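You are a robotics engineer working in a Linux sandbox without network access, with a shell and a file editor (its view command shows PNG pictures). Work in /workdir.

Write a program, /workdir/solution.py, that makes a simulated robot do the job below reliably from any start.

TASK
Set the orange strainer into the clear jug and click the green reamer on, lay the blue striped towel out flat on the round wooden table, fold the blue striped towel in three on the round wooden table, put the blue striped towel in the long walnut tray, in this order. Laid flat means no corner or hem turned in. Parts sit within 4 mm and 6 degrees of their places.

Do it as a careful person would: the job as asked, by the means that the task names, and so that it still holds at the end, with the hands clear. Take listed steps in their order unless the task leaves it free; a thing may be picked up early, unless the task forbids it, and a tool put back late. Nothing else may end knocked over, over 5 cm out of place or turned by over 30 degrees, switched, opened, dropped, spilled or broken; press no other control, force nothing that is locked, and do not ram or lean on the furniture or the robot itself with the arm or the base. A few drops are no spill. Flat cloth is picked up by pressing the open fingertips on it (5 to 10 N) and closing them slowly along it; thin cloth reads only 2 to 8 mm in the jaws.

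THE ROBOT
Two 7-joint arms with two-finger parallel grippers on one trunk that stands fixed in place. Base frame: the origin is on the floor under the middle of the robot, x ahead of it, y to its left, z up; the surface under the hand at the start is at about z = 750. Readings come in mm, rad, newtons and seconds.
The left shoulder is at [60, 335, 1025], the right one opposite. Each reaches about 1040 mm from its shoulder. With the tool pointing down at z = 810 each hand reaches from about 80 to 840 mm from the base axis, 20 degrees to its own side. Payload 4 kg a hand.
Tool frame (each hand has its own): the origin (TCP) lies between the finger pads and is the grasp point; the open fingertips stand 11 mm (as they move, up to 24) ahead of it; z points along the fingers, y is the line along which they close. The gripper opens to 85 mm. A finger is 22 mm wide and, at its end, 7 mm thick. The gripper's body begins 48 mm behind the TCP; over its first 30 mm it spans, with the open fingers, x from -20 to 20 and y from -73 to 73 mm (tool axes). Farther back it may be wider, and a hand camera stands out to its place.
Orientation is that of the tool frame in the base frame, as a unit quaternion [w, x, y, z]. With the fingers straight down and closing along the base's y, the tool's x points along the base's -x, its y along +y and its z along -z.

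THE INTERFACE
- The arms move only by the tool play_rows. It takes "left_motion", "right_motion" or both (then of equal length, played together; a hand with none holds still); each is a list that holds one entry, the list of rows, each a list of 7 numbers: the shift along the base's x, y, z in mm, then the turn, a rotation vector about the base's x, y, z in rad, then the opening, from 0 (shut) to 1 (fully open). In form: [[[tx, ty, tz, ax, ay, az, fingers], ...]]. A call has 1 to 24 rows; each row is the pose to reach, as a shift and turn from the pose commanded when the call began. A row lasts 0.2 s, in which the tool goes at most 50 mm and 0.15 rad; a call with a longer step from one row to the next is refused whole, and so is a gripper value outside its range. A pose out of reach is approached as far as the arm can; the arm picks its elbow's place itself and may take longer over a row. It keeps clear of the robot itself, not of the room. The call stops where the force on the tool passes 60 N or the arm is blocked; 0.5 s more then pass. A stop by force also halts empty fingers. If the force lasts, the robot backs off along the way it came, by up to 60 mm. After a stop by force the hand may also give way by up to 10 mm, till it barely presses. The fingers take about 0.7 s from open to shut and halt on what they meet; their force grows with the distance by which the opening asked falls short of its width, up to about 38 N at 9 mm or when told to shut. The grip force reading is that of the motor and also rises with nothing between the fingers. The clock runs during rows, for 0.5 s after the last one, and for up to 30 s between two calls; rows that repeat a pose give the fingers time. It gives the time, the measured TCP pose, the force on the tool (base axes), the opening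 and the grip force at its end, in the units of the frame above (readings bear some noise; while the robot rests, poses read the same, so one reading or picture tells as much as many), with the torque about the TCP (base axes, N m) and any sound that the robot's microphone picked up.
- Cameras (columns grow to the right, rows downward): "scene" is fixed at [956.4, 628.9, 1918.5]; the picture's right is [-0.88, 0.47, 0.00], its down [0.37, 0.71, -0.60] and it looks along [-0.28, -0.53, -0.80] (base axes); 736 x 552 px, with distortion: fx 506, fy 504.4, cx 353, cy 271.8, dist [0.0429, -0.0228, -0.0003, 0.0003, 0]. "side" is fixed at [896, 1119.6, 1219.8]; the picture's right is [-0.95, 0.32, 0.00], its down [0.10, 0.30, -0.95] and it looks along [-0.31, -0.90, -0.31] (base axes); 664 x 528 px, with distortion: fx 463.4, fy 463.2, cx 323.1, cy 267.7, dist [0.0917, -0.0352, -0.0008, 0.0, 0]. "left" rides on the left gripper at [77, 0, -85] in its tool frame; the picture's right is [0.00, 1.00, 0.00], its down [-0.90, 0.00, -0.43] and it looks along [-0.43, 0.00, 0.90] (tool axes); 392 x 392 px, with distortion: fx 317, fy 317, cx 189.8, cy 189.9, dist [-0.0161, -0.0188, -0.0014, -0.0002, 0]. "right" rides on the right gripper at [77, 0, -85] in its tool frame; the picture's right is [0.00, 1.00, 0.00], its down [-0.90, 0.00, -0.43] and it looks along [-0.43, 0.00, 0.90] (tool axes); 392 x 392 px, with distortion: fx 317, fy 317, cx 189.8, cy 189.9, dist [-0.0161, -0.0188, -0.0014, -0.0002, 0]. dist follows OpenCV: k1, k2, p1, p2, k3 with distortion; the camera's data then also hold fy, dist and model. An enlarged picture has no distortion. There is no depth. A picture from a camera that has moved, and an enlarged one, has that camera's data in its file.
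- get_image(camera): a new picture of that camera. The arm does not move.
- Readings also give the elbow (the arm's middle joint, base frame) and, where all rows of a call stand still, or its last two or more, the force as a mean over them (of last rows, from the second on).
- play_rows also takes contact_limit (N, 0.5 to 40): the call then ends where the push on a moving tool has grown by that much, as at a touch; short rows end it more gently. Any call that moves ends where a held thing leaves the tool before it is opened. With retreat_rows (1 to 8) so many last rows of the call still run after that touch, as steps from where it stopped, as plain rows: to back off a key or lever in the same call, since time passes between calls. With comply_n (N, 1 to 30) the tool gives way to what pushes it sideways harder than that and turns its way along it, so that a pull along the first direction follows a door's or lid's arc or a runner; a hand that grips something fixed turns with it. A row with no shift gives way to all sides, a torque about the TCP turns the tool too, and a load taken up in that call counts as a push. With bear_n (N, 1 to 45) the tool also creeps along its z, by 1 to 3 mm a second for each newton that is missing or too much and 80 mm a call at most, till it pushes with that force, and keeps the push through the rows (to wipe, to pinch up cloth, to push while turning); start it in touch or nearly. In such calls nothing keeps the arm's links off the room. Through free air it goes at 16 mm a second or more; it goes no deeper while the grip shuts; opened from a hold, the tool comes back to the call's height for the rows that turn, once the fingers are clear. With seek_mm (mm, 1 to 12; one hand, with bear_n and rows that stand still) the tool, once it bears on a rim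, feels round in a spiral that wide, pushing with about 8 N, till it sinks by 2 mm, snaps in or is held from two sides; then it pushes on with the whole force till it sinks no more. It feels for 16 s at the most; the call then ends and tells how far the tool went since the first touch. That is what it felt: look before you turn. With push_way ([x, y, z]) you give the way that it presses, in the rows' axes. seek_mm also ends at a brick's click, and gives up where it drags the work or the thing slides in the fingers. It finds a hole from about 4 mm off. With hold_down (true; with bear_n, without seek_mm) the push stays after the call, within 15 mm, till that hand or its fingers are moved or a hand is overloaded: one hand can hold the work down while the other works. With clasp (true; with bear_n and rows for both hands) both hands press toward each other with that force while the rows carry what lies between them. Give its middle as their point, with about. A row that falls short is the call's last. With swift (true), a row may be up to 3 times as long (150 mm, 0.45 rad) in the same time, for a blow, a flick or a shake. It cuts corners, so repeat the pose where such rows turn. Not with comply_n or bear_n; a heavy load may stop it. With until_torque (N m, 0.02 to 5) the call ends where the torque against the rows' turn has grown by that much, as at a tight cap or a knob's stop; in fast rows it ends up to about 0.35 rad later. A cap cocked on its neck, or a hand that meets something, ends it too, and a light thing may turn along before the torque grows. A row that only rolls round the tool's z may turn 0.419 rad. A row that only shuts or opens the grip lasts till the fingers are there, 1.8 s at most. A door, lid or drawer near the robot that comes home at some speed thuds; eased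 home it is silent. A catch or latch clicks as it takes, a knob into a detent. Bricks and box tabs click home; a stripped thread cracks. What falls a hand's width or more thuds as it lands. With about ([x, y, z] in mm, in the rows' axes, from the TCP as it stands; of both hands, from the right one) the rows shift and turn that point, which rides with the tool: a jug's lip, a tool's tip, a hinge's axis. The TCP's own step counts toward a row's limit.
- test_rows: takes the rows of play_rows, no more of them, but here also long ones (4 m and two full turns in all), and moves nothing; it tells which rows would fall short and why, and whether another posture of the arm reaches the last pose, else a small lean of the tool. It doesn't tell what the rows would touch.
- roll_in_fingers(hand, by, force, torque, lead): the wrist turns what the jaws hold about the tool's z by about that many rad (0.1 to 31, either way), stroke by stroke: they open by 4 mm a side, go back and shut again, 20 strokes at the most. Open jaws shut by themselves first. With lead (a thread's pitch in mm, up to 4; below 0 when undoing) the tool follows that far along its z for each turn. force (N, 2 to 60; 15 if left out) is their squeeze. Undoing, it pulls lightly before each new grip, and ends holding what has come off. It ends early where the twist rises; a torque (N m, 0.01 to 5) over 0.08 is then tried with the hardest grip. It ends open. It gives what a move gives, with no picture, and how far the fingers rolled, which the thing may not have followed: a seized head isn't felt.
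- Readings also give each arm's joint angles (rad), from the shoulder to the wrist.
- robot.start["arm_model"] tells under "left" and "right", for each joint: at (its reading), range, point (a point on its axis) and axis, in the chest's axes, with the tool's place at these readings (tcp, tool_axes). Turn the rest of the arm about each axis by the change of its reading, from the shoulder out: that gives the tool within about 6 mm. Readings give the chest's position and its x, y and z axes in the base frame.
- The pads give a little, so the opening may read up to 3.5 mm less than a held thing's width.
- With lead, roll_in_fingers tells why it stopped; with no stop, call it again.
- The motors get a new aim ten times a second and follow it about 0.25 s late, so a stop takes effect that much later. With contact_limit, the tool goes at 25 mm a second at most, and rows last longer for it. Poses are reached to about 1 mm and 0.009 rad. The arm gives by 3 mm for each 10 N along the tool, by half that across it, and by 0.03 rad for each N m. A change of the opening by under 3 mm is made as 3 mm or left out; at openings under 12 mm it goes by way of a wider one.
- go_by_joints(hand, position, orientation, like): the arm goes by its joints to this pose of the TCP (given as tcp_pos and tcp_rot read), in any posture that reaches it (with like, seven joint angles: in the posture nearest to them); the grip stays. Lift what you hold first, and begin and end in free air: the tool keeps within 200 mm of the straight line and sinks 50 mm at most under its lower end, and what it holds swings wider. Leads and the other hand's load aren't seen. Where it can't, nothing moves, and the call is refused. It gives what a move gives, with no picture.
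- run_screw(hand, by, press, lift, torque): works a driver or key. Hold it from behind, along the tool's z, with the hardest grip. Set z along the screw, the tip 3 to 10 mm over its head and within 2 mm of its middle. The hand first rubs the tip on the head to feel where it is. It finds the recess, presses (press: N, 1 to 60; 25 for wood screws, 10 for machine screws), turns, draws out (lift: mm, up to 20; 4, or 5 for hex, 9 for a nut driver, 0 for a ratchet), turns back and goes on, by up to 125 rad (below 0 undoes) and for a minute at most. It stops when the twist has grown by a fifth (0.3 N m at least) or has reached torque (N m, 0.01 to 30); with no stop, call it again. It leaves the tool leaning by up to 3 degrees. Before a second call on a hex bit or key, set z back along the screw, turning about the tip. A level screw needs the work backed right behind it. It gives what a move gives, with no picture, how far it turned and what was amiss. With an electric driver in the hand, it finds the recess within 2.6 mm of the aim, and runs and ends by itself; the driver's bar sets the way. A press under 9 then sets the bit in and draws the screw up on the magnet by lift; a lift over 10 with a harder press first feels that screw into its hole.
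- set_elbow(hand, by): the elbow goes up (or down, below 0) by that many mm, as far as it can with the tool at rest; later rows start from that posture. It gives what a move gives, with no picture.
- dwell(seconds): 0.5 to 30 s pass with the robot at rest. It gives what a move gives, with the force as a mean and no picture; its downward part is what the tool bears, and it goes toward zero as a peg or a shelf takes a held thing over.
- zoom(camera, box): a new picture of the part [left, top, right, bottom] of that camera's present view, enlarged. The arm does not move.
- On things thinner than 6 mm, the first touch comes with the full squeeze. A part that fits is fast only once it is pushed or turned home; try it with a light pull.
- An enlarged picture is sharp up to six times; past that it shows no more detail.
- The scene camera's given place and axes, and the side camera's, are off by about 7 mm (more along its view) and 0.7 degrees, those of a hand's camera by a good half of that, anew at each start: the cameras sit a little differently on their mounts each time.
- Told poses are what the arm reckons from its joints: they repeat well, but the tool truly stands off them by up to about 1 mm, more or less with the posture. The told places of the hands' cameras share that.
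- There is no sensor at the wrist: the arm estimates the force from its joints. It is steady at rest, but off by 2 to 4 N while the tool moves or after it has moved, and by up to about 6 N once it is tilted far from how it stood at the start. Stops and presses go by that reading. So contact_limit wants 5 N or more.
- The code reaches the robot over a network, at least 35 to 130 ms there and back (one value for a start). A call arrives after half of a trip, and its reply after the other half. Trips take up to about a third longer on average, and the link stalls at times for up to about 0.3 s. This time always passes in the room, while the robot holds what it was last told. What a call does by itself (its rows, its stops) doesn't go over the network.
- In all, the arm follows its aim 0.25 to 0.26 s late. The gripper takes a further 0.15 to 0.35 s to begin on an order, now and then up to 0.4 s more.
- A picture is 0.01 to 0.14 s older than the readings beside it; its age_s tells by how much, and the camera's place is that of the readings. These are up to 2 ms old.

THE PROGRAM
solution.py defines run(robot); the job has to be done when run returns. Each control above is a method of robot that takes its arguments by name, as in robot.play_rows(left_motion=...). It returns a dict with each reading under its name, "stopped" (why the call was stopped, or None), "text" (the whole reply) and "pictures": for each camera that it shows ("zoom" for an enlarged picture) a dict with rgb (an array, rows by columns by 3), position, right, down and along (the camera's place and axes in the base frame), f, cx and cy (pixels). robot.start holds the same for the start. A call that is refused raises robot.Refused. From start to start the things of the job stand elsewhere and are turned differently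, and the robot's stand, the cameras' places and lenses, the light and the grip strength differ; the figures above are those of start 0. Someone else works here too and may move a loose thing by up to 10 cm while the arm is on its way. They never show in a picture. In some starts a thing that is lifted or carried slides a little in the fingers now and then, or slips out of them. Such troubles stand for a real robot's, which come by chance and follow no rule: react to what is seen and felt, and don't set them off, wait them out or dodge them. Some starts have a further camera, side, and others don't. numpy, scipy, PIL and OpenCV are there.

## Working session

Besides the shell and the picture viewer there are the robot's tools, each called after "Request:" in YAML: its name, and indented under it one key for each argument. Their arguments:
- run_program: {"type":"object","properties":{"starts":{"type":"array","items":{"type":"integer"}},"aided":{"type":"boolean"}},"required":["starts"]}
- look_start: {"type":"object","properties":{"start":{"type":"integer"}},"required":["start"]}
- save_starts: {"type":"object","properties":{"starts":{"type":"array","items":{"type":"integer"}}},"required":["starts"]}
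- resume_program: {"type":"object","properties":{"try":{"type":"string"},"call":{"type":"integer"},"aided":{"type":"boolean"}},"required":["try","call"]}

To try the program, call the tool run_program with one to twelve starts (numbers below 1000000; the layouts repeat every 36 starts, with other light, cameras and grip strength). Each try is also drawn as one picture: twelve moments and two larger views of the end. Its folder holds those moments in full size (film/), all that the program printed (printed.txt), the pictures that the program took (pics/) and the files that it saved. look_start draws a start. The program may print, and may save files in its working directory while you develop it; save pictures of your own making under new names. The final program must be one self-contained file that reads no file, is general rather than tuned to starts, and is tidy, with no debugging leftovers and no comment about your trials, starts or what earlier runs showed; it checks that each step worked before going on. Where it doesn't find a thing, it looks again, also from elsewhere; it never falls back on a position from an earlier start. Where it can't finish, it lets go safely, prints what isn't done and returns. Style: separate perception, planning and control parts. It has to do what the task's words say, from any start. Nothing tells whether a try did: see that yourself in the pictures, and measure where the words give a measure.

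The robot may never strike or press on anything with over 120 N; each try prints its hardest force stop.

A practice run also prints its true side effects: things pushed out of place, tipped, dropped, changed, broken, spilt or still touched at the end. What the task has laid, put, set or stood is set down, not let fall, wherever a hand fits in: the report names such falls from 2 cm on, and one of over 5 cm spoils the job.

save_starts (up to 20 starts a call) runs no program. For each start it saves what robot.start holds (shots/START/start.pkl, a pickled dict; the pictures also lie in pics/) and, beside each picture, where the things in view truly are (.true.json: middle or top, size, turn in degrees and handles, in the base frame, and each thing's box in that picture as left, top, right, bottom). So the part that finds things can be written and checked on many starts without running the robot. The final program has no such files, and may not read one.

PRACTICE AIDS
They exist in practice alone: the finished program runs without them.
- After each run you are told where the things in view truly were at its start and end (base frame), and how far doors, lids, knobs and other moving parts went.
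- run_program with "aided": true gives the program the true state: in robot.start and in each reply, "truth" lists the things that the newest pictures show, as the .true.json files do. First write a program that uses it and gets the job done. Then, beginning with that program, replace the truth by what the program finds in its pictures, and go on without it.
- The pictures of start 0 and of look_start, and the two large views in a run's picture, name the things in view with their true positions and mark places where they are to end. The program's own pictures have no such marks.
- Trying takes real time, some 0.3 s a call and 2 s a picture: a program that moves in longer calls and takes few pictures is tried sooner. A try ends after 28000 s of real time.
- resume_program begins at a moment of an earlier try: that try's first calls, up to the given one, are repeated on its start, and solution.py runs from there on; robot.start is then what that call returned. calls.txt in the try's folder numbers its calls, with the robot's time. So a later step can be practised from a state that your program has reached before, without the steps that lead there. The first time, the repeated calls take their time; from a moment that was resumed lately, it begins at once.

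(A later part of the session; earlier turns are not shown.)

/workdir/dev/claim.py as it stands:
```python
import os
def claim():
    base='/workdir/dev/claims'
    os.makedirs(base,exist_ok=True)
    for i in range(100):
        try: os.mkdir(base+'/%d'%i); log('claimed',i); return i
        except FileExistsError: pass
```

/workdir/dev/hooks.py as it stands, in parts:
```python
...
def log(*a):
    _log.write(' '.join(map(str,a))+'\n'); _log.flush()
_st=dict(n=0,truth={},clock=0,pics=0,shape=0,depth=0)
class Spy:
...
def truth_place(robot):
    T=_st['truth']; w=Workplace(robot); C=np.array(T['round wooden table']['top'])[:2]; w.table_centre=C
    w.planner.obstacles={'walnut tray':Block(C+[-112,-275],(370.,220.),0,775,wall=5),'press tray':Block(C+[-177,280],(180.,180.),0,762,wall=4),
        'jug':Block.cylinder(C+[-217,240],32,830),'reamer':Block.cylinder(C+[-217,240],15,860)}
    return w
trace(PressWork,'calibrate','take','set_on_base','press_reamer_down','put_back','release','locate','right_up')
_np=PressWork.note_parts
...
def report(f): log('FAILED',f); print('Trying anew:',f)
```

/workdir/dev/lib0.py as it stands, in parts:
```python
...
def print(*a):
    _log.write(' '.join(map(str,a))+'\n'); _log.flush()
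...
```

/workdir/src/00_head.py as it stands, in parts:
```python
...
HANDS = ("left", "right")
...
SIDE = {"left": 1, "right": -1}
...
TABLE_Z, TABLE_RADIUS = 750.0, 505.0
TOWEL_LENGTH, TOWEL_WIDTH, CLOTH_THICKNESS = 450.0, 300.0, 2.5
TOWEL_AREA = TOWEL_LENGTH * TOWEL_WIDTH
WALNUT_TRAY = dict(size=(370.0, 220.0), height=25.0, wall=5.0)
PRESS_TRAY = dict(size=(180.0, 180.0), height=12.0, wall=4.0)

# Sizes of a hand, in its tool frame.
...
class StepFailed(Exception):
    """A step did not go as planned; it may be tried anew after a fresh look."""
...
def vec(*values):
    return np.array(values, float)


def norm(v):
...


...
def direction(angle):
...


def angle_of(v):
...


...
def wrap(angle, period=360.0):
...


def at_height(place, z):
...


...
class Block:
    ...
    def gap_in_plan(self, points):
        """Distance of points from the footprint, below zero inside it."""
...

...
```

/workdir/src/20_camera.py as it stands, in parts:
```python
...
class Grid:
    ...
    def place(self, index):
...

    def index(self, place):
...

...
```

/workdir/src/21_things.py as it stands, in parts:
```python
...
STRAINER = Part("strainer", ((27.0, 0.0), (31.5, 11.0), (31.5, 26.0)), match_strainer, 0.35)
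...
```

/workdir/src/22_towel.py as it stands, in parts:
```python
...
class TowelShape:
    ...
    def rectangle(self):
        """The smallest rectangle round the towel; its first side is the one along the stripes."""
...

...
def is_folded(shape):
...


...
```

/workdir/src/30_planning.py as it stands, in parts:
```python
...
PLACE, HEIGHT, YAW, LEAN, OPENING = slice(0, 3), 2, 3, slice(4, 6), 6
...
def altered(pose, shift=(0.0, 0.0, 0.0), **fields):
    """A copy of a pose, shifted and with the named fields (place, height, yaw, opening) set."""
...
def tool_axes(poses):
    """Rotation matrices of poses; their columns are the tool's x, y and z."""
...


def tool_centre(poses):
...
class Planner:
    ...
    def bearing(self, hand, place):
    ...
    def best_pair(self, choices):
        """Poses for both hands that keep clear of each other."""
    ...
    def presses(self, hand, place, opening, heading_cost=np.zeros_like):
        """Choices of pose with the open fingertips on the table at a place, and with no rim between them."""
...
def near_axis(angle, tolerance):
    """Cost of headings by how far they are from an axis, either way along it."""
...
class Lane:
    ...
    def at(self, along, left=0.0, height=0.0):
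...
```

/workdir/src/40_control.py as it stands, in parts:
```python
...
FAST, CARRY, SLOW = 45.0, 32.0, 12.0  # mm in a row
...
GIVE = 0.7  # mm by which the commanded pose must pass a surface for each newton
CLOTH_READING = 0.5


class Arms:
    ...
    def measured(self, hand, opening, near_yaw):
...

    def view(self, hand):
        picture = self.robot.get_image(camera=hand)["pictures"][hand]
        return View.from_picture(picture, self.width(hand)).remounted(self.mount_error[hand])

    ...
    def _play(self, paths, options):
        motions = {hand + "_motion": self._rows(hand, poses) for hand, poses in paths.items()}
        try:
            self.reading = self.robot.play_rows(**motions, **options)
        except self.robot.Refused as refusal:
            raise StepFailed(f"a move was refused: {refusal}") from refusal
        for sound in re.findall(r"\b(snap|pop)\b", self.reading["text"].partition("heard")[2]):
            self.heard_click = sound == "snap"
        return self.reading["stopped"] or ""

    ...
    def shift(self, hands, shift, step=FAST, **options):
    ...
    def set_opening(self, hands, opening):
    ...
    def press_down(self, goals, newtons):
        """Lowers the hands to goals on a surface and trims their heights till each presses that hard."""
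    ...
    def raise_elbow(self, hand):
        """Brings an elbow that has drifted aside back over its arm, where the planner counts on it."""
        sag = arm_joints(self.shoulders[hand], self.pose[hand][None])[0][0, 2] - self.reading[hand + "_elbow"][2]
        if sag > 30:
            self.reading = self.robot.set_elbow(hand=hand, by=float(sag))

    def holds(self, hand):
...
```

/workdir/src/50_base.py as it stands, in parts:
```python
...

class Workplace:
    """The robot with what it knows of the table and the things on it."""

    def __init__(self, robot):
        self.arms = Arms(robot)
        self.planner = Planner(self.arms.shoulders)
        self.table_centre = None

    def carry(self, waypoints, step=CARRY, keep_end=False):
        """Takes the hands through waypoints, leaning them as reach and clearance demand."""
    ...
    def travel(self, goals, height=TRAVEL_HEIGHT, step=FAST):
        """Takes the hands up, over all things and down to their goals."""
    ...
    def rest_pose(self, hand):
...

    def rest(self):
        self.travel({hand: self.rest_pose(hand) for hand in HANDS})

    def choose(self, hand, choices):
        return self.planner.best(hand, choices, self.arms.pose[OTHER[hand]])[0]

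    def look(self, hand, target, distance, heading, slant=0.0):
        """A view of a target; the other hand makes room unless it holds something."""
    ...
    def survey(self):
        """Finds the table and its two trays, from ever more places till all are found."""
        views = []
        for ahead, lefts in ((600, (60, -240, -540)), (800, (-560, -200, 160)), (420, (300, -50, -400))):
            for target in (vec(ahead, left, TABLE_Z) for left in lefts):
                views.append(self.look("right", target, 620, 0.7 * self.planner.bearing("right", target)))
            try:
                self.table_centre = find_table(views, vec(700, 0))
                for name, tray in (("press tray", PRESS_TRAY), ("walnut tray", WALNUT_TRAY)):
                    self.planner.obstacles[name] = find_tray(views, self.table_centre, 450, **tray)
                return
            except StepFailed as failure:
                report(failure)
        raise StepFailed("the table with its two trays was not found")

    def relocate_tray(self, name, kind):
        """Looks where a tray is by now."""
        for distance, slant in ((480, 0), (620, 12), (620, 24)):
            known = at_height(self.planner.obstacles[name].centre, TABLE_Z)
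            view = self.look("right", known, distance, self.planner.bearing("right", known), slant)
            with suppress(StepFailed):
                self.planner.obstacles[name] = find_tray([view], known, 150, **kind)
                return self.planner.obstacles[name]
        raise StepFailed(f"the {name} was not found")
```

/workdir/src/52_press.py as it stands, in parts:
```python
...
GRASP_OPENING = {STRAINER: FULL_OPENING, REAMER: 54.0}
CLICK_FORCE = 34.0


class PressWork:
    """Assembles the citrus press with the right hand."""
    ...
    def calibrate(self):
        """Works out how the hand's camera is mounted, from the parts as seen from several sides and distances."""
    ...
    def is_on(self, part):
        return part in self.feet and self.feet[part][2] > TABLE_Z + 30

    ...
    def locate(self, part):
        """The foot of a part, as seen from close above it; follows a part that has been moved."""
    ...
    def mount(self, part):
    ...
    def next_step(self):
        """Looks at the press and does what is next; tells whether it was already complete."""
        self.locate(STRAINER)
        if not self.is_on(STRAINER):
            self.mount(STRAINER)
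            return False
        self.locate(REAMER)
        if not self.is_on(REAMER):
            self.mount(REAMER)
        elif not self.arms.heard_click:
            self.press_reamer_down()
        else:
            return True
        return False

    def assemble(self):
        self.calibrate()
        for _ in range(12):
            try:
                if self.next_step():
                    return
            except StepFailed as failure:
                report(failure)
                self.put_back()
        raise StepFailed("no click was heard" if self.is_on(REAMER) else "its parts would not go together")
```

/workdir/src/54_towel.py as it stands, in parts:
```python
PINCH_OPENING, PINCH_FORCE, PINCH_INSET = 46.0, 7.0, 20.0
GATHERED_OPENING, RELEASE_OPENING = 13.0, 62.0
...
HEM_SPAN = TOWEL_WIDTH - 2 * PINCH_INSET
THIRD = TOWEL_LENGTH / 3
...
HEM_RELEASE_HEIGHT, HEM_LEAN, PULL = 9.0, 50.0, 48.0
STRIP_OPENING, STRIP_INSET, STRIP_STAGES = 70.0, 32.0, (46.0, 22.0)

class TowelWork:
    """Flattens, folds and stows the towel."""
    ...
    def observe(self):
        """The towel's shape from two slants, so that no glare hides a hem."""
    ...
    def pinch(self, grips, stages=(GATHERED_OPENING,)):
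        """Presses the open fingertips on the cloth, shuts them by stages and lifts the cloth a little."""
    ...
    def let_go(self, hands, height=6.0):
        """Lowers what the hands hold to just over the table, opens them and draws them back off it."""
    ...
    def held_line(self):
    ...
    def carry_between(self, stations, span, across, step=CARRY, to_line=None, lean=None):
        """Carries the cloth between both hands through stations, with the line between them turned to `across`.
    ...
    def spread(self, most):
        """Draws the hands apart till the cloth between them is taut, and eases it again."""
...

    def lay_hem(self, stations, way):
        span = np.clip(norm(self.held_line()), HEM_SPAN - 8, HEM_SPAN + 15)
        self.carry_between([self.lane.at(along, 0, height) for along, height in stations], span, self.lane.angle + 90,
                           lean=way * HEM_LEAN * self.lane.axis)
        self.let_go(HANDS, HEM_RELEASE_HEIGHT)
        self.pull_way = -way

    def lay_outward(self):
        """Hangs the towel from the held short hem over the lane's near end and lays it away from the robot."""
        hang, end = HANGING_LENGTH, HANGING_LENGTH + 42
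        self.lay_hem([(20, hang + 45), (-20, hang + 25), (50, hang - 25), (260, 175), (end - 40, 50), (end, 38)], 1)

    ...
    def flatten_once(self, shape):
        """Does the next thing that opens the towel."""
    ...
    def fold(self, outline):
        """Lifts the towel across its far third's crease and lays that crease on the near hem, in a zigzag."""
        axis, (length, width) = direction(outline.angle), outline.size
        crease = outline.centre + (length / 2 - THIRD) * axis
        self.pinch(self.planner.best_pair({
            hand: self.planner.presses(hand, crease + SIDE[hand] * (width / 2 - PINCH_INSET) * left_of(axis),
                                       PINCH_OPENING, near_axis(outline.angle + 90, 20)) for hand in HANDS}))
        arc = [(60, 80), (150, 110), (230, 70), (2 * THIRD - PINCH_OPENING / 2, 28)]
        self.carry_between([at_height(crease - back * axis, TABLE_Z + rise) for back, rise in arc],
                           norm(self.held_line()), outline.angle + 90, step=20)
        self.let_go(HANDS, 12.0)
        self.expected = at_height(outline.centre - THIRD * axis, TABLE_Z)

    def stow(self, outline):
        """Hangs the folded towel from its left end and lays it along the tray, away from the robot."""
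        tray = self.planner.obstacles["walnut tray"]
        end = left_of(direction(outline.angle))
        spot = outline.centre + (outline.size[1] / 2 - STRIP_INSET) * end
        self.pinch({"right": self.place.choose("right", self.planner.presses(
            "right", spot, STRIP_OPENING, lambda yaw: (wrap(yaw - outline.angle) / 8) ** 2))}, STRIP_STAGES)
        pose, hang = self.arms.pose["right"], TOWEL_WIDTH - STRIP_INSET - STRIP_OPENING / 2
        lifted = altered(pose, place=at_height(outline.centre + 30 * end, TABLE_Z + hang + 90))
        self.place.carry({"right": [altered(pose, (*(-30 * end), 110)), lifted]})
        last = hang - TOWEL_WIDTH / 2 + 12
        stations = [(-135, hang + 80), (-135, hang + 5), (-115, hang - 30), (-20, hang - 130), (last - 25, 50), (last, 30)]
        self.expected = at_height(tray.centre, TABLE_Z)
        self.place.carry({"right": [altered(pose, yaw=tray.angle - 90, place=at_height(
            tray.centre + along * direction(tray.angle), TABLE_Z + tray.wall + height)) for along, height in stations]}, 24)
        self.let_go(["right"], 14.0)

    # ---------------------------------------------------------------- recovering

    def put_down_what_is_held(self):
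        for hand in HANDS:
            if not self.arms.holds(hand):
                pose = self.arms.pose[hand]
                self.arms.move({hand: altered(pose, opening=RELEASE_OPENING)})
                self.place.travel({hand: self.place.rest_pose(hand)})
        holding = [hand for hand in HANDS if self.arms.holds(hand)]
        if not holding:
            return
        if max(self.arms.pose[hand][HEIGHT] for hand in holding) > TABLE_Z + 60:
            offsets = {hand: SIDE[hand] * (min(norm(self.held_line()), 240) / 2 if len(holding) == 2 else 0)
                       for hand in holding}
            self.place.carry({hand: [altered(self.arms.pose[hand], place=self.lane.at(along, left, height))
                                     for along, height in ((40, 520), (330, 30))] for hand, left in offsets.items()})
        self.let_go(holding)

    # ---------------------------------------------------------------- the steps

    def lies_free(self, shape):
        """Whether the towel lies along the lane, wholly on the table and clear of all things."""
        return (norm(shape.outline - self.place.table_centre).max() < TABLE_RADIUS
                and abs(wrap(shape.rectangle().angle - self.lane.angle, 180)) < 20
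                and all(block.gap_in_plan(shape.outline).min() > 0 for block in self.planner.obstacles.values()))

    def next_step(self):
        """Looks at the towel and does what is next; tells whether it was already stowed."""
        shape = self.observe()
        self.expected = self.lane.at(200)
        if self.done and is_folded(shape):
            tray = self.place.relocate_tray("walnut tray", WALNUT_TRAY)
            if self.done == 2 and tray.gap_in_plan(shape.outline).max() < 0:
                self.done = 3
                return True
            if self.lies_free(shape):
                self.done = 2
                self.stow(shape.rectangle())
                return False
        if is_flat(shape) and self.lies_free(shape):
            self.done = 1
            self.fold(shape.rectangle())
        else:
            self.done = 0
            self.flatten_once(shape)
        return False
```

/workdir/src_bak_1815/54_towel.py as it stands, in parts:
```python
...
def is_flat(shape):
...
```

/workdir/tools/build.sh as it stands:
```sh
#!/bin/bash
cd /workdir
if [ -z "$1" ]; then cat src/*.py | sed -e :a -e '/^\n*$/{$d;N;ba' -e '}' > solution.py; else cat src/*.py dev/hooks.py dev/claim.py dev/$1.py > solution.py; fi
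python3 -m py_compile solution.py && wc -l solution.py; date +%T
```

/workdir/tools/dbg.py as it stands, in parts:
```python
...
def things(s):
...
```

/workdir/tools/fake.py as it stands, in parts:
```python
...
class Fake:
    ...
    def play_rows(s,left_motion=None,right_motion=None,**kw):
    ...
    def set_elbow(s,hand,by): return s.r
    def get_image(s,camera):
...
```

View /tmp/a.png

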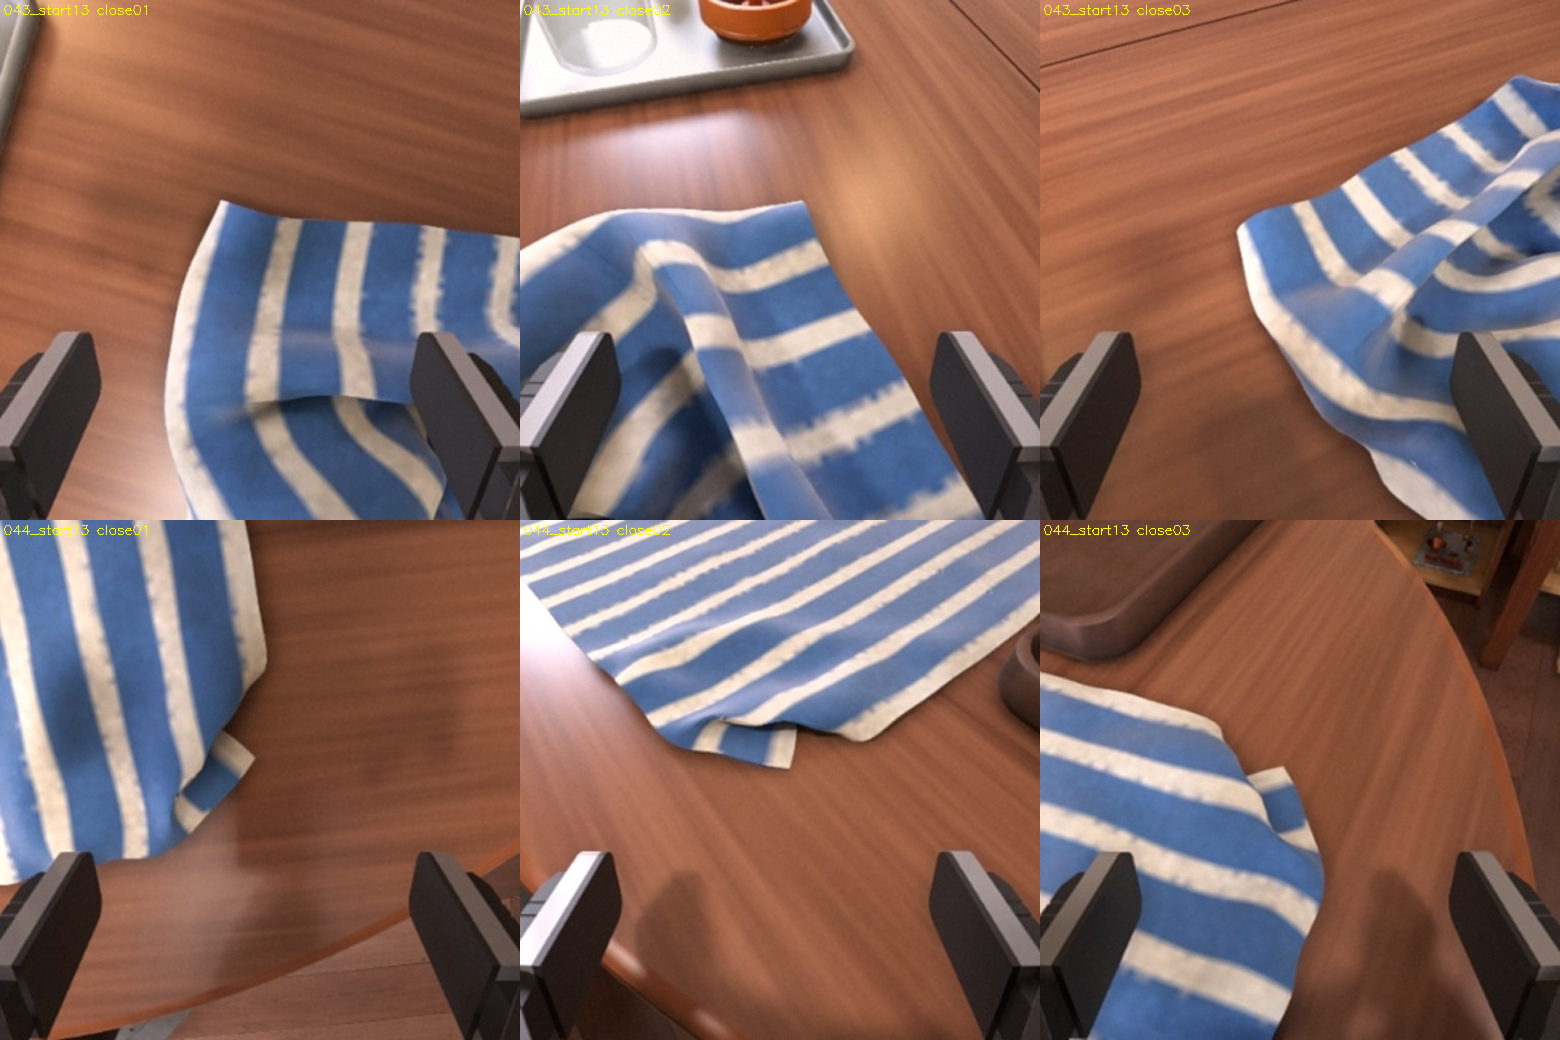

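```bash
cd /workdir && cat > dev/t3.py <<'E'
def closeups(tw,p,hand='right',ds=((170,0,0),(170,50,35),(170,-50,35))):
    for d,turn,slant in ds:
        v=tw.place.look(hand,at_height(p,TABLE_Z),d,tw.planner.bearing(hand,p)+turn,slant); _st['pics']+=1
        cv2.imwrite('close%02d.jpg'%_st['pics'],v.rgb[...,::-1])
def run(robot):
    robot=Spy(robot); v=claim(); log('Variant',v)
    robot.get_image(camera='scene'); w=truth_place(robot); tw=TowelWork(w); A=w.arms; P=w.planner
    tip=vec(492,-385); out=direction(-130)
    if v==0: spot,op,stroke=tip-6*out,0,45
    if v==1: spot,op,stroke=tip-50*out,0,85
    if v==2: spot,op,stroke=tip-10*out,30,45
    ch={'left':P.presses('left',tip-150*out,20),'right':P.presses('right',spot,op,near_axis(angle_of(out)+(90 if v==2 else 0),20))}
    g=P.best_pair(ch); log(g)
    w.travel({h:altered(p,(0,0,30)) for h,p in g.items()})
    A.press_down({'left':g['left']},12)
    if v<2: A.press_down({'right':g['right']},5)
    else: tw.pinch({'right':g['right']}); A.shift(['right'],(0,0,-15),SLOW)
    A.shift(['right'],stroke*out,5,**(dict(contact_limit=10) if v==2 else {}))
    if v==2: tw.let_go(['right'])
    A.shift(HANDS,(0,0,40),20)
    tw.observe(); closeups(tw,tip,ds=((170,50,35),))
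E
rm -rf dev/claims; tools/build.sh t3
```

```text
1817 solution.py
19:25:37
```

Request:
resume_program:
  try: "042_start13"
  call: 61
  aided: true

```text
start 13: the program ran to its end; ended at 208 s after 15 calls; force stops 0; side effects: none; picture: runs/045_start13/film.png
truly, at the start (base frame, mm): press jug middle [666.0, 9.0, 784.0], turned -90.0 degrees; press strainer middle [751.0, 9.0, 767.0], turned -90.0 degrees; reamer middle [706.0, 94.0, 776.0], turned -90.0 degrees; blue striped towel middle [636.0, -218.0, 770.0], its own corners [[526.0, -175.0, 756.0], [535.0, -283.0, 753.0], [664.0, -245.0, 780.0], [733.0, -155.0, 751.0]], 24% lying open; round wooden table top [883.0, -231.0, 750.0], turned -90.0 degrees; long walnut tray inside top [771.0, -506.0, 755.0], turned -90.0 degrees
truly, at the end (base frame, mm): press jug middle [666.0, 9.0, 784.0], turned -90.0 degrees; press strainer middle [751.0, 9.0, 767.0], turned -90.0 degrees; reamer middle [706.0, 94.0, 776.0], turned -90.0 degrees; blue striped towel middle [676.0, -231.0, 751.0], its own corners [[905.0, -356.0, 751.0], [885.0, -68.0, 751.0], [446.0, -107.0, 751.0], [495.0, -382.0, 751.0]], 97% lying open; round wooden table top [883.0, -231.0, 750.0], turned -90.0 degrees; long walnut tray inside top [771.0, -506.0, 755.0], turned -90.0 degrees; long walnut tray middle [771.0, -506.0, 762.0], turned -90.0 degrees
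```

Request:
resume_program:
  try: "042_start13"
  call: 61
  aided: true

```text
start 13: the program ran to its end; ended at 216 s after 19 calls; force stops 0; side effects: none; picture: runs/046_start13/film.png
truly, at the start (base frame, mm): press jug middle [666.0, 9.0, 784.0], turned -90.0 degrees; press strainer middle [751.0, 9.0, 767.0], turned -90.0 degrees; reamer middle [706.0, 94.0, 776.0], turned -90.0 degrees; blue striped towel middle [636.0, -218.0, 770.0], its own corners [[526.0, -175.0, 756.0], [535.0, -283.0, 753.0], [664.0, -245.0, 780.0], [733.0, -155.0, 751.0]], 24% lying open; round wooden table top [883.0, -231.0, 750.0], turned -90.0 degrees; long walnut tray inside top [771.0, -506.0, 755.0], turned -90.0 degrees
truly, at the end (base frame, mm): press jug middle [666.0, 9.0, 784.0], turned -90.0 degrees; press strainer middle [751.0, 9.0, 767.0], turned -90.0 degrees; reamer middle [706.0, 94.0, 776.0], turned -90.0 degrees; blue striped towel middle [629.0, -276.0, 753.0], its own corners [[846.0, -395.0, 751.0], [829.0, -116.0, 751.0], [419.0, -152.0, 751.0], [445.0, -429.0, 751.0]], 86% lying open; round wooden table top [883.0, -231.0, 750.0], turned -90.0 degrees; long walnut tray inside top [771.0, -506.0, 755.0], turned -90.0 degrees; long walnut tray middle [771.0, -506.0, 762.0], turned -90.0 degrees
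```

Request:
resume_program:
  try: "042_start13"
  call: 61
  aided: true

```text
start 13: the program ran to its end; ended at 223 s after 27 calls; force stops 0; side effects: none; picture: runs/047_start13/film.png
truly, at the start (base frame, mm): press jug middle [666.0, 9.0, 784.0], turned -90.0 degrees; press strainer middle [751.0, 9.0, 767.0], turned -90.0 degrees; reamer middle [706.0, 94.0, 776.0], turned -90.0 degrees; blue striped towel middle [636.0, -218.0, 770.0], its own corners [[526.0, -175.0, 756.0], [535.0, -283.0, 753.0], [664.0, -245.0, 780.0], [733.0, -155.0, 751.0]], 24% lying open; round wooden table top [883.0, -231.0, 750.0], turned -90.0 degrees; long walnut tray inside top [771.0, -506.0, 755.0], turned -90.0 degrees
truly, at the end (base frame, mm): press jug middle [666.0, 9.0, 784.0], turned -90.0 degrees; press strainer middle [751.0, 9.0, 767.0], turned -90.0 degrees; reamer middle [706.0, 94.0, 776.0], turned -90.0 degrees; blue striped towel middle [664.0, -246.0, 752.0], its own corners [[889.0, -371.0, 751.0], [871.0, -81.0, 751.0], [433.0, -131.0, 751.0], [463.0, -409.0, 766.0]], 95% lying open; round wooden table top [883.0, -231.0, 750.0], turned -90.0 degrees; long walnut tray inside top [771.0, -506.0, 755.0], turned -90.0 degrees; long walnut tray middle [771.0, -506.0, 762.0], turned -90.0 degrees
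```

```bash
cd /workdir && python3 tools/mont.py /tmp/a.png 3 460 runs/04[567]_start13/shape01.jpg runs/04[567]_start13/close*.jpg; grep -v '^##' runs/047_start13/log.txt | cut -c1-200 | sed -n 3,26p
```

```text
{'right': array([ 498.4, -377.3,  751.4,  -40.5,    0. ,   -0. ,   30. ]), 'left': array([ 588.4, -270.2,  758.5,  -83.7,    3.7,  -33.8,   20. ])}
      2  174.2 n13 | l [529.4 -65.1 969.7] F[-0.7  0.  -1.5] w38.9 g0 s19 | r [ 478.8 -331.2 1013.9] F[-0.2 -0.4  1.9] w45.9 g0 s6
      3  177.3 n12 | l [ 586.5 -257.5  811.5] F[-2.8  0.5  0. ] w20.0 g0 s35 | r [ 498.  -377.4  805.4] F[-0.6 -0.9  1.6] w30.5 g0 s14
      4  179.9 n10 | l [ 588.2 -257.1  777.1] F[-4.   2.   7.7] w20.0 g0 s36
      5  180.7 n1 | l [ 589.  -257.1  777. ] F[-3.   1.8 10.4] w20.0 g0 s35
>> pinch call 5 t181
      6  184.1 n9 | r [ 498.9 -377.3  803.7] F[ 0.2 -0.3  0.5] w30.5 g0 s14
      7  186.7 n9 | r [ 499.3 -377.5  777.1] F[-0.5 -1.3  5.1] w30.5 g0 s13 stopped in row 9 (right hand): CONTACT
      8  188.2 n1 | r [ 499.7 -377.8  777.9] F[ 1.3 -0.1  5.3] w11.6 g0 s14
      9  189.0 n1 | r [ 499.2 -377.4  778.4] F[ 1.1 -0.8  2.8] w11.6 g0 s14
     10  190.8 n1 | r [ 498.7 -377.7  778.3] F[ 0.  -1.3  0.9] w1.6 g30 s14
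     11  192.0 n3 | r [ 499.  -377.5  803.6] F[ 1.5 -0.3 -0.6] w1.6 g30 s14
     12  193.2 n2 | r [ 498.5 -377.4  788. ] F[-0.6 -2.3  0.9] w1.6 g30 s14
     13  195.7 n9 | r [ 470.2 -411.4  788.3] F[2.1 1.8 0.3] w1.6 g30 s12
>> let_go call 13 t196
     14  196.5 n1 | r [ 469.7 -412.5  780. ] F[0.7 0.3 3. ] w1.6 g30 s12
     15  198.9 n5 | r [ 469.3 -412.5  780. ] F[ 0.  -1.   3.2] w62.4 g0 s12
     16  200.1 n3 | r [ 469.6 -412.6  839.6] F[ 0.7 -0.7 -0.3] w62.4 g0 s13
     17  201.9 n2 | l [ 588.8 -258.4  815.4] F[-2.8  1.8  0.1] w20.0 g0 s35 | r [ 469.6 -412.   879.8] F[ 0.3 -0.9 -0.7] w62.4 g0 s13
     18  208.3 n24 | l [ 389.5  423.9 1037. ] F[-0.2  0.   0. ] w84.8 g0 s-1 | r [ 614.4 -221.3 1199.3] F[ 0.7 -1.5  2.1] w82.9 g0 s9
     20  210.5 n6 | r [ 431.8 -221.3 1172.8] F[ 1.2 -1.1  3.4] w82.9 g0 s-2
     22  213.6 n7 | r [ 548.4 -318.7 1279.3] F[-0.3 -0.5  2.9] w82.9 g0 s9
     24  215.9 n7 | r [ 363.8 -290.9 1255.3] F[ 1.8 -1.6  2.4] w82.9 g0 s2
     26  222.9 n24 | r [ 456.1 -434.6  781.1] F[ 2.9 -3.   2.7] w82.9 g0 s1
```

View /tmp/a.png

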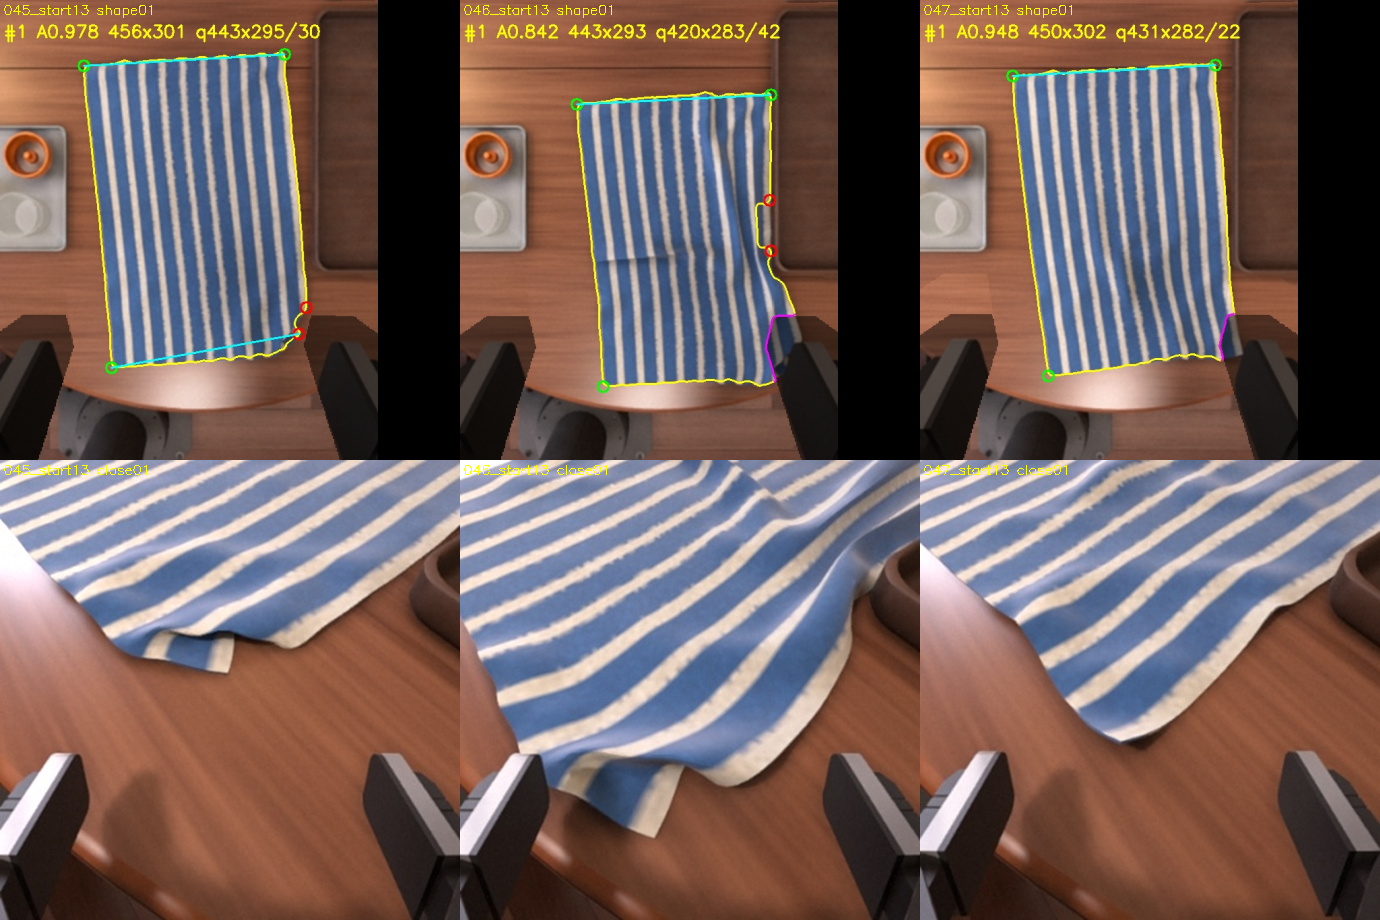

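```bash
cd /workdir && python3 - <<'E'
p='src/54_towel.py'; s=open(p).read()
s=s.replace("PINCH_OPENING, PINCH_FORCE, PINCH_INSET = 46.0, 7.0, 20.0","PINCH_OPENING, PINCH_FORCE, PINCH_INSET = 36.0, 7.0, 14.0")
old=s[s.index("    def lay_hem(self, stations, way):"):s.index("    def lay_outward(self):")]
new='''    def lay_hem(self, stations, way):
        """Lifts the held hem to the first station, draws it taut and lays it down by way of the others."""
        first, *others = [self.lane.at(along, 0, height) for along, height in stations]
        across = self.lane.angle + 90
        self.carry_between([first], min(norm(self.held_line()), HEM_SPAN - 15), across)
        self.carry_between(others, self.spread(HEM_SPAN + 4), across, lean=way * HEM_LEAN * self.lane.axis)
        self.let_go(HANDS, HEM_RELEASE_HEIGHT)
        self.pull_way = -way

'''
s=s.replace(old,new)
s=s.replace("(2 * THIRD - PINCH_OPENING / 2, 28)]","(2 * THIRD - 23, 28)]")
old=s[s.index("        self.place.carry({\"right\": [altered(pose, (*(-30 * end), 110)), lifted]})"):s.index("        last = hang - TOWEL_WIDTH")]
new='''        self.place.carry({"right": [altered(pose, (*(-30 * end), 110)), lifted]})
        tray = self.place.relocate_tray("walnut tray")
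'''
s=s.replace(old,new)
s=s.replace('''        tray = self.planner.obstacles["walnut tray"]
        end = left_of''','''        end = left_of''')
old=s[s.index("    # ---------------------------------------------------------------- recovering"):]
new='''    # ---------------------------------------------------------------- recovering

    def put_down_what_is_held(self):
        """Takes empty hands away and lays whatever is still held on the lane."""
        for hand in HANDS:
            if not self.arms.holds(hand):
                self.arms.set_opening([hand], max(RELEASE_OPENING, self.arms.pose[hand][OPENING]))
                self.place.withdraw(hand)
        holding = [hand for hand in HANDS if self.arms.holds(hand)]
        if not holding:
            return
        if max(self.arms.pose[hand][HEIGHT] for hand in holding) > TABLE_Z + 60:
            half = min(norm(self.held_line()), 240) / 2 if len(holding) == 2 else 0
            self.place.carry({hand: [altered(self.arms.pose[hand], place=self.lane.at(along, SIDE[hand] * half, height))
                                     for along, height in ((40, 520), (330, 30))] for hand in holding})
        self.let_go(holding)

    # ---------------------------------------------------------------- the steps

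    def lies_free(self, shape):
        """Whether the towel lies along the lane, wholly on the table and clear of all things."""
        return (norm(shape.outline - self.place.table_centre).max() < TABLE_RADIUS
                and abs(wrap(shape.rectangle().angle - self.lane.angle, 180)) < 20
                and all(block.gap_in_plan(shape.outline).min() > 0 for block in self.planner.obstacles.values()))

    def next_step(self):
        """Looks at the towel and does what is next; tells whether it was already stowed."""
        shape = self.observe()
        self.expected = self.lane.at(200)
        if self.done and is_folded(shape):
            if self.done == 2 and self.place.relocate_tray("walnut tray").gap_in_plan(shape.outline).max() < 0:
                self.done = 3
                return True
            if self.lies_free(shape):
                self.done = 2
                self.stow(shape.rectangle())
                return False
        if is_flat(shape) and self.lies_free(shape):
            self.done = 1
            self.fold(shape.rectangle())
        else:
            self.done = 0
            self.flatten_once(shape)
        return False

    def finish(self):
        """Does the three steps; returns those that are not done."""
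        repeat_till_done(self.next_step, self.put_down_what_is_held, 30)
        return TOWEL_STEPS[self.done:]


def run(robot):
    place = Workplace(robot)
    try:
        place.survey()
    except StepFailed as failure:
        print(f"Nothing is done: {failure}.")
        return
    undone = PressWork(place).finish() + TowelWork(place).finish()
    for hand in HANDS:
        with suppress(StepFailed):
            place.withdraw(hand)
    print("Not done: " + "; ".join(undone) + "." if undone else "All steps are done.")
'''
s=s.replace(old,new)
s=s.replace('''STRIP_OPENING, STRIP_INSET''','''TOWEL_STEPS = ["lay the towel out flat", "fold the towel in three", "put the towel in the tray"]
STRIP_OPENING, STRIP_INSET''',1)
open(p,'w').write(s)

p='src/52_press.py'; s=open(p).read()
old=s[s.index("    def assemble(self):"):]
new='''    def finish(self):
        """Does the two steps; returns those that are not done."""
        if repeat_till_done(self.next_step, self.put_back, 14):
            return []
        return PRESS_STEPS[self.is_on(STRAINER):]


'''
s=s.replace(old,new)
s=s.replace('''        self.locate(STRAINER)
        if not self.is_on(STRAINER):
            self.mount(STRAINER)''','''        if not self.feet:
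            self.calibrate()
        self.locate(STRAINER)
        if not self.is_on(STRAINER):
            self.mount(STRAINER)''')
s=s.replace("CLICK_FORCE = 34.0\n",'CLICK_FORCE = 34.0\nPRESS_STEPS = ["set the strainer into the jug", "click the reamer on"]\n')
s=s.replace("return part in self.feet and self.feet[part][2] > TABLE_Z + 30","return part in self.feet and bool(self.feet[part][2] > TABLE_Z + 30)")
open(p,'w').write(s)

p='src/50_base.py'; s=open(p).read()
s=s.replace('''class Workplace:''','''def repeat_till_done(next_step, recover, most):
    """Calls `next_step` till it tells that all is done, and `recover` after each failure; tells whether it did."""
    for _ in range(most):
        try:
            if next_step():
                return True
        except StepFailed as failure:
            report(failure)
            for _ in range(3):
                with suppress(StepFailed):
                    recover()
                    break
    return False


class Workplace:''')
old=s[s.index("    def rest(self):"):s.index("    def choose(self")]
new='''    def withdraw(self, hand):
        """Takes an empty hand to its rest, by the joints if its wrist has flipped over."""
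        if self.arms.has_flipped(hand):
            with suppress(StepFailed):
                self.arms.shift([hand], (0, 0, max(TABLE_Z + 250 - self.arms.pose[hand][HEIGHT], 1.0)))
            self.arms.go_in_usual_posture(hand, self.rest_pose(hand))
        self.travel({hand: self.rest_pose(hand)})

'''
s=s.replace(old,new)
s=s.replace('''for name, tray in (("press tray", PRESS_TRAY), ("walnut tray", WALNUT_TRAY)):''','''for name, tray in TRAYS.items():''')
s=s.replace("def relocate_tray(self, name, kind):","def relocate_tray(self, name):").replace("150, **kind)","150, **TRAYS[name])")
open(p,'w').write(s)

p='src/00_head.py'; s=open(p).read()
s=s.replace('''WALNUT_TRAY = dict(size=(370.0, 220.0), height=25.0, wall=5.0)
PRESS_TRAY = dict(size=(180.0, 180.0), height=12.0, wall=4.0)
''','''TRAYS = {"press tray": dict(size=(180.0, 180.0), height=12.0, wall=4.0),
         "walnut tray": dict(size=(370.0, 220.0), height=25.0, wall=5.0)}
''')
open(p,'w').write(s)

p='src/40_control.py'; s=open(p).read()
s=s.replace('''    def view(self, hand):
        picture = self.robot.get_image(camera=hand)["pictures"][hand]''','''    def _ask(self, control, **arguments):
        try:
            return getattr(self.robot, control)(**arguments)
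        except self.robot.Refused as refusal:
            raise StepFailed(f"{control} was refused: {refusal}") from refusal

    def view(self, hand):
        picture = self._ask("get_image", camera=hand)["pictures"][hand]''')
s=s.replace('''        try:
            self.reading = self.robot.play_rows(**motions, **options)
        except self.robot.Refused as refusal:
            raise StepFailed(f"a move was refused: {refusal}") from refusal
''','''        self.reading = self._ask("play_rows", **motions, **options)
''')
s=s.replace('''self.reading = self.robot.set_elbow(hand=hand, by=float(sag))
''','''self.reading = self._ask("set_elbow", hand=hand, by=float(sag))

    def has_flipped(self, hand):
        return abs(self.reading[hand + "_joint angles"][4]) > np.pi / 2

    def go_in_usual_posture(self, hand, pose):
        turn = np.roll(Rotation.from_matrix(tool_axes(pose)).as_quat(), 1)
        self.reading = self._ask("go_by_joints", hand=hand, position=tool_centre(pose).tolist(),
                                 orientation=turn.tolist(), like=USUAL_POSTURE)
        self.pose[hand] = self.measured(hand, self.pose[hand][OPENING], pose[YAW])
''')
s=s.replace("CLOTH_READING = 0.5\n","CLOTH_READING = 0.5\nUSUAL_POSTURE = [0.0, 0.5, 0.0, 1.6, 0.0, 1.0, 0.0]\n")
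open(p,'w').write(s)
E
cat > dev/t1.py <<'E'
def run(robot):
    robot=Spy(robot); w=truth_place(robot)
    tw=TowelWork(w); log('lane',tw.lane.origin-w.table_centre,tw.lane.angle)
    def step():
        if _st['clock']>400: tw.observe(); log('TIMEOUT'); return True
        return tw.next_step()
    repeat_till_done(step,tw.put_down_what_is_held,12); log('DONE',tw.done)
E
cat > dev/full.py <<'E'
_run=run
def run(robot):
    _run(Spy(robot)); log('END',_st['clock'])
E
sed -i "s/,'right_up')/,'right_up')/" dev/hooks.py
tools/build.sh t1; python3 /tmp/f1.py 2>&1 | cut -c1-140 | grep -v " ok "
```

```text
1854 solution.py
19:33:18
(array([448. , 448. , 297. , 296.9]), np.float64(1.8027710098727128)) True True
1 stow FAIL the right hand finds no way to [398. -49. 751.]
(array([448.6, 448.7, 297. , 297. ]), np.float64(1.8470866730051474)) True True
(array([448.6, 448.7, 297. , 297. ]), np.float64(1.7183049511750348)) True True
24 out FAIL the right hand finds no way to [ 894. -316.  757.]
```

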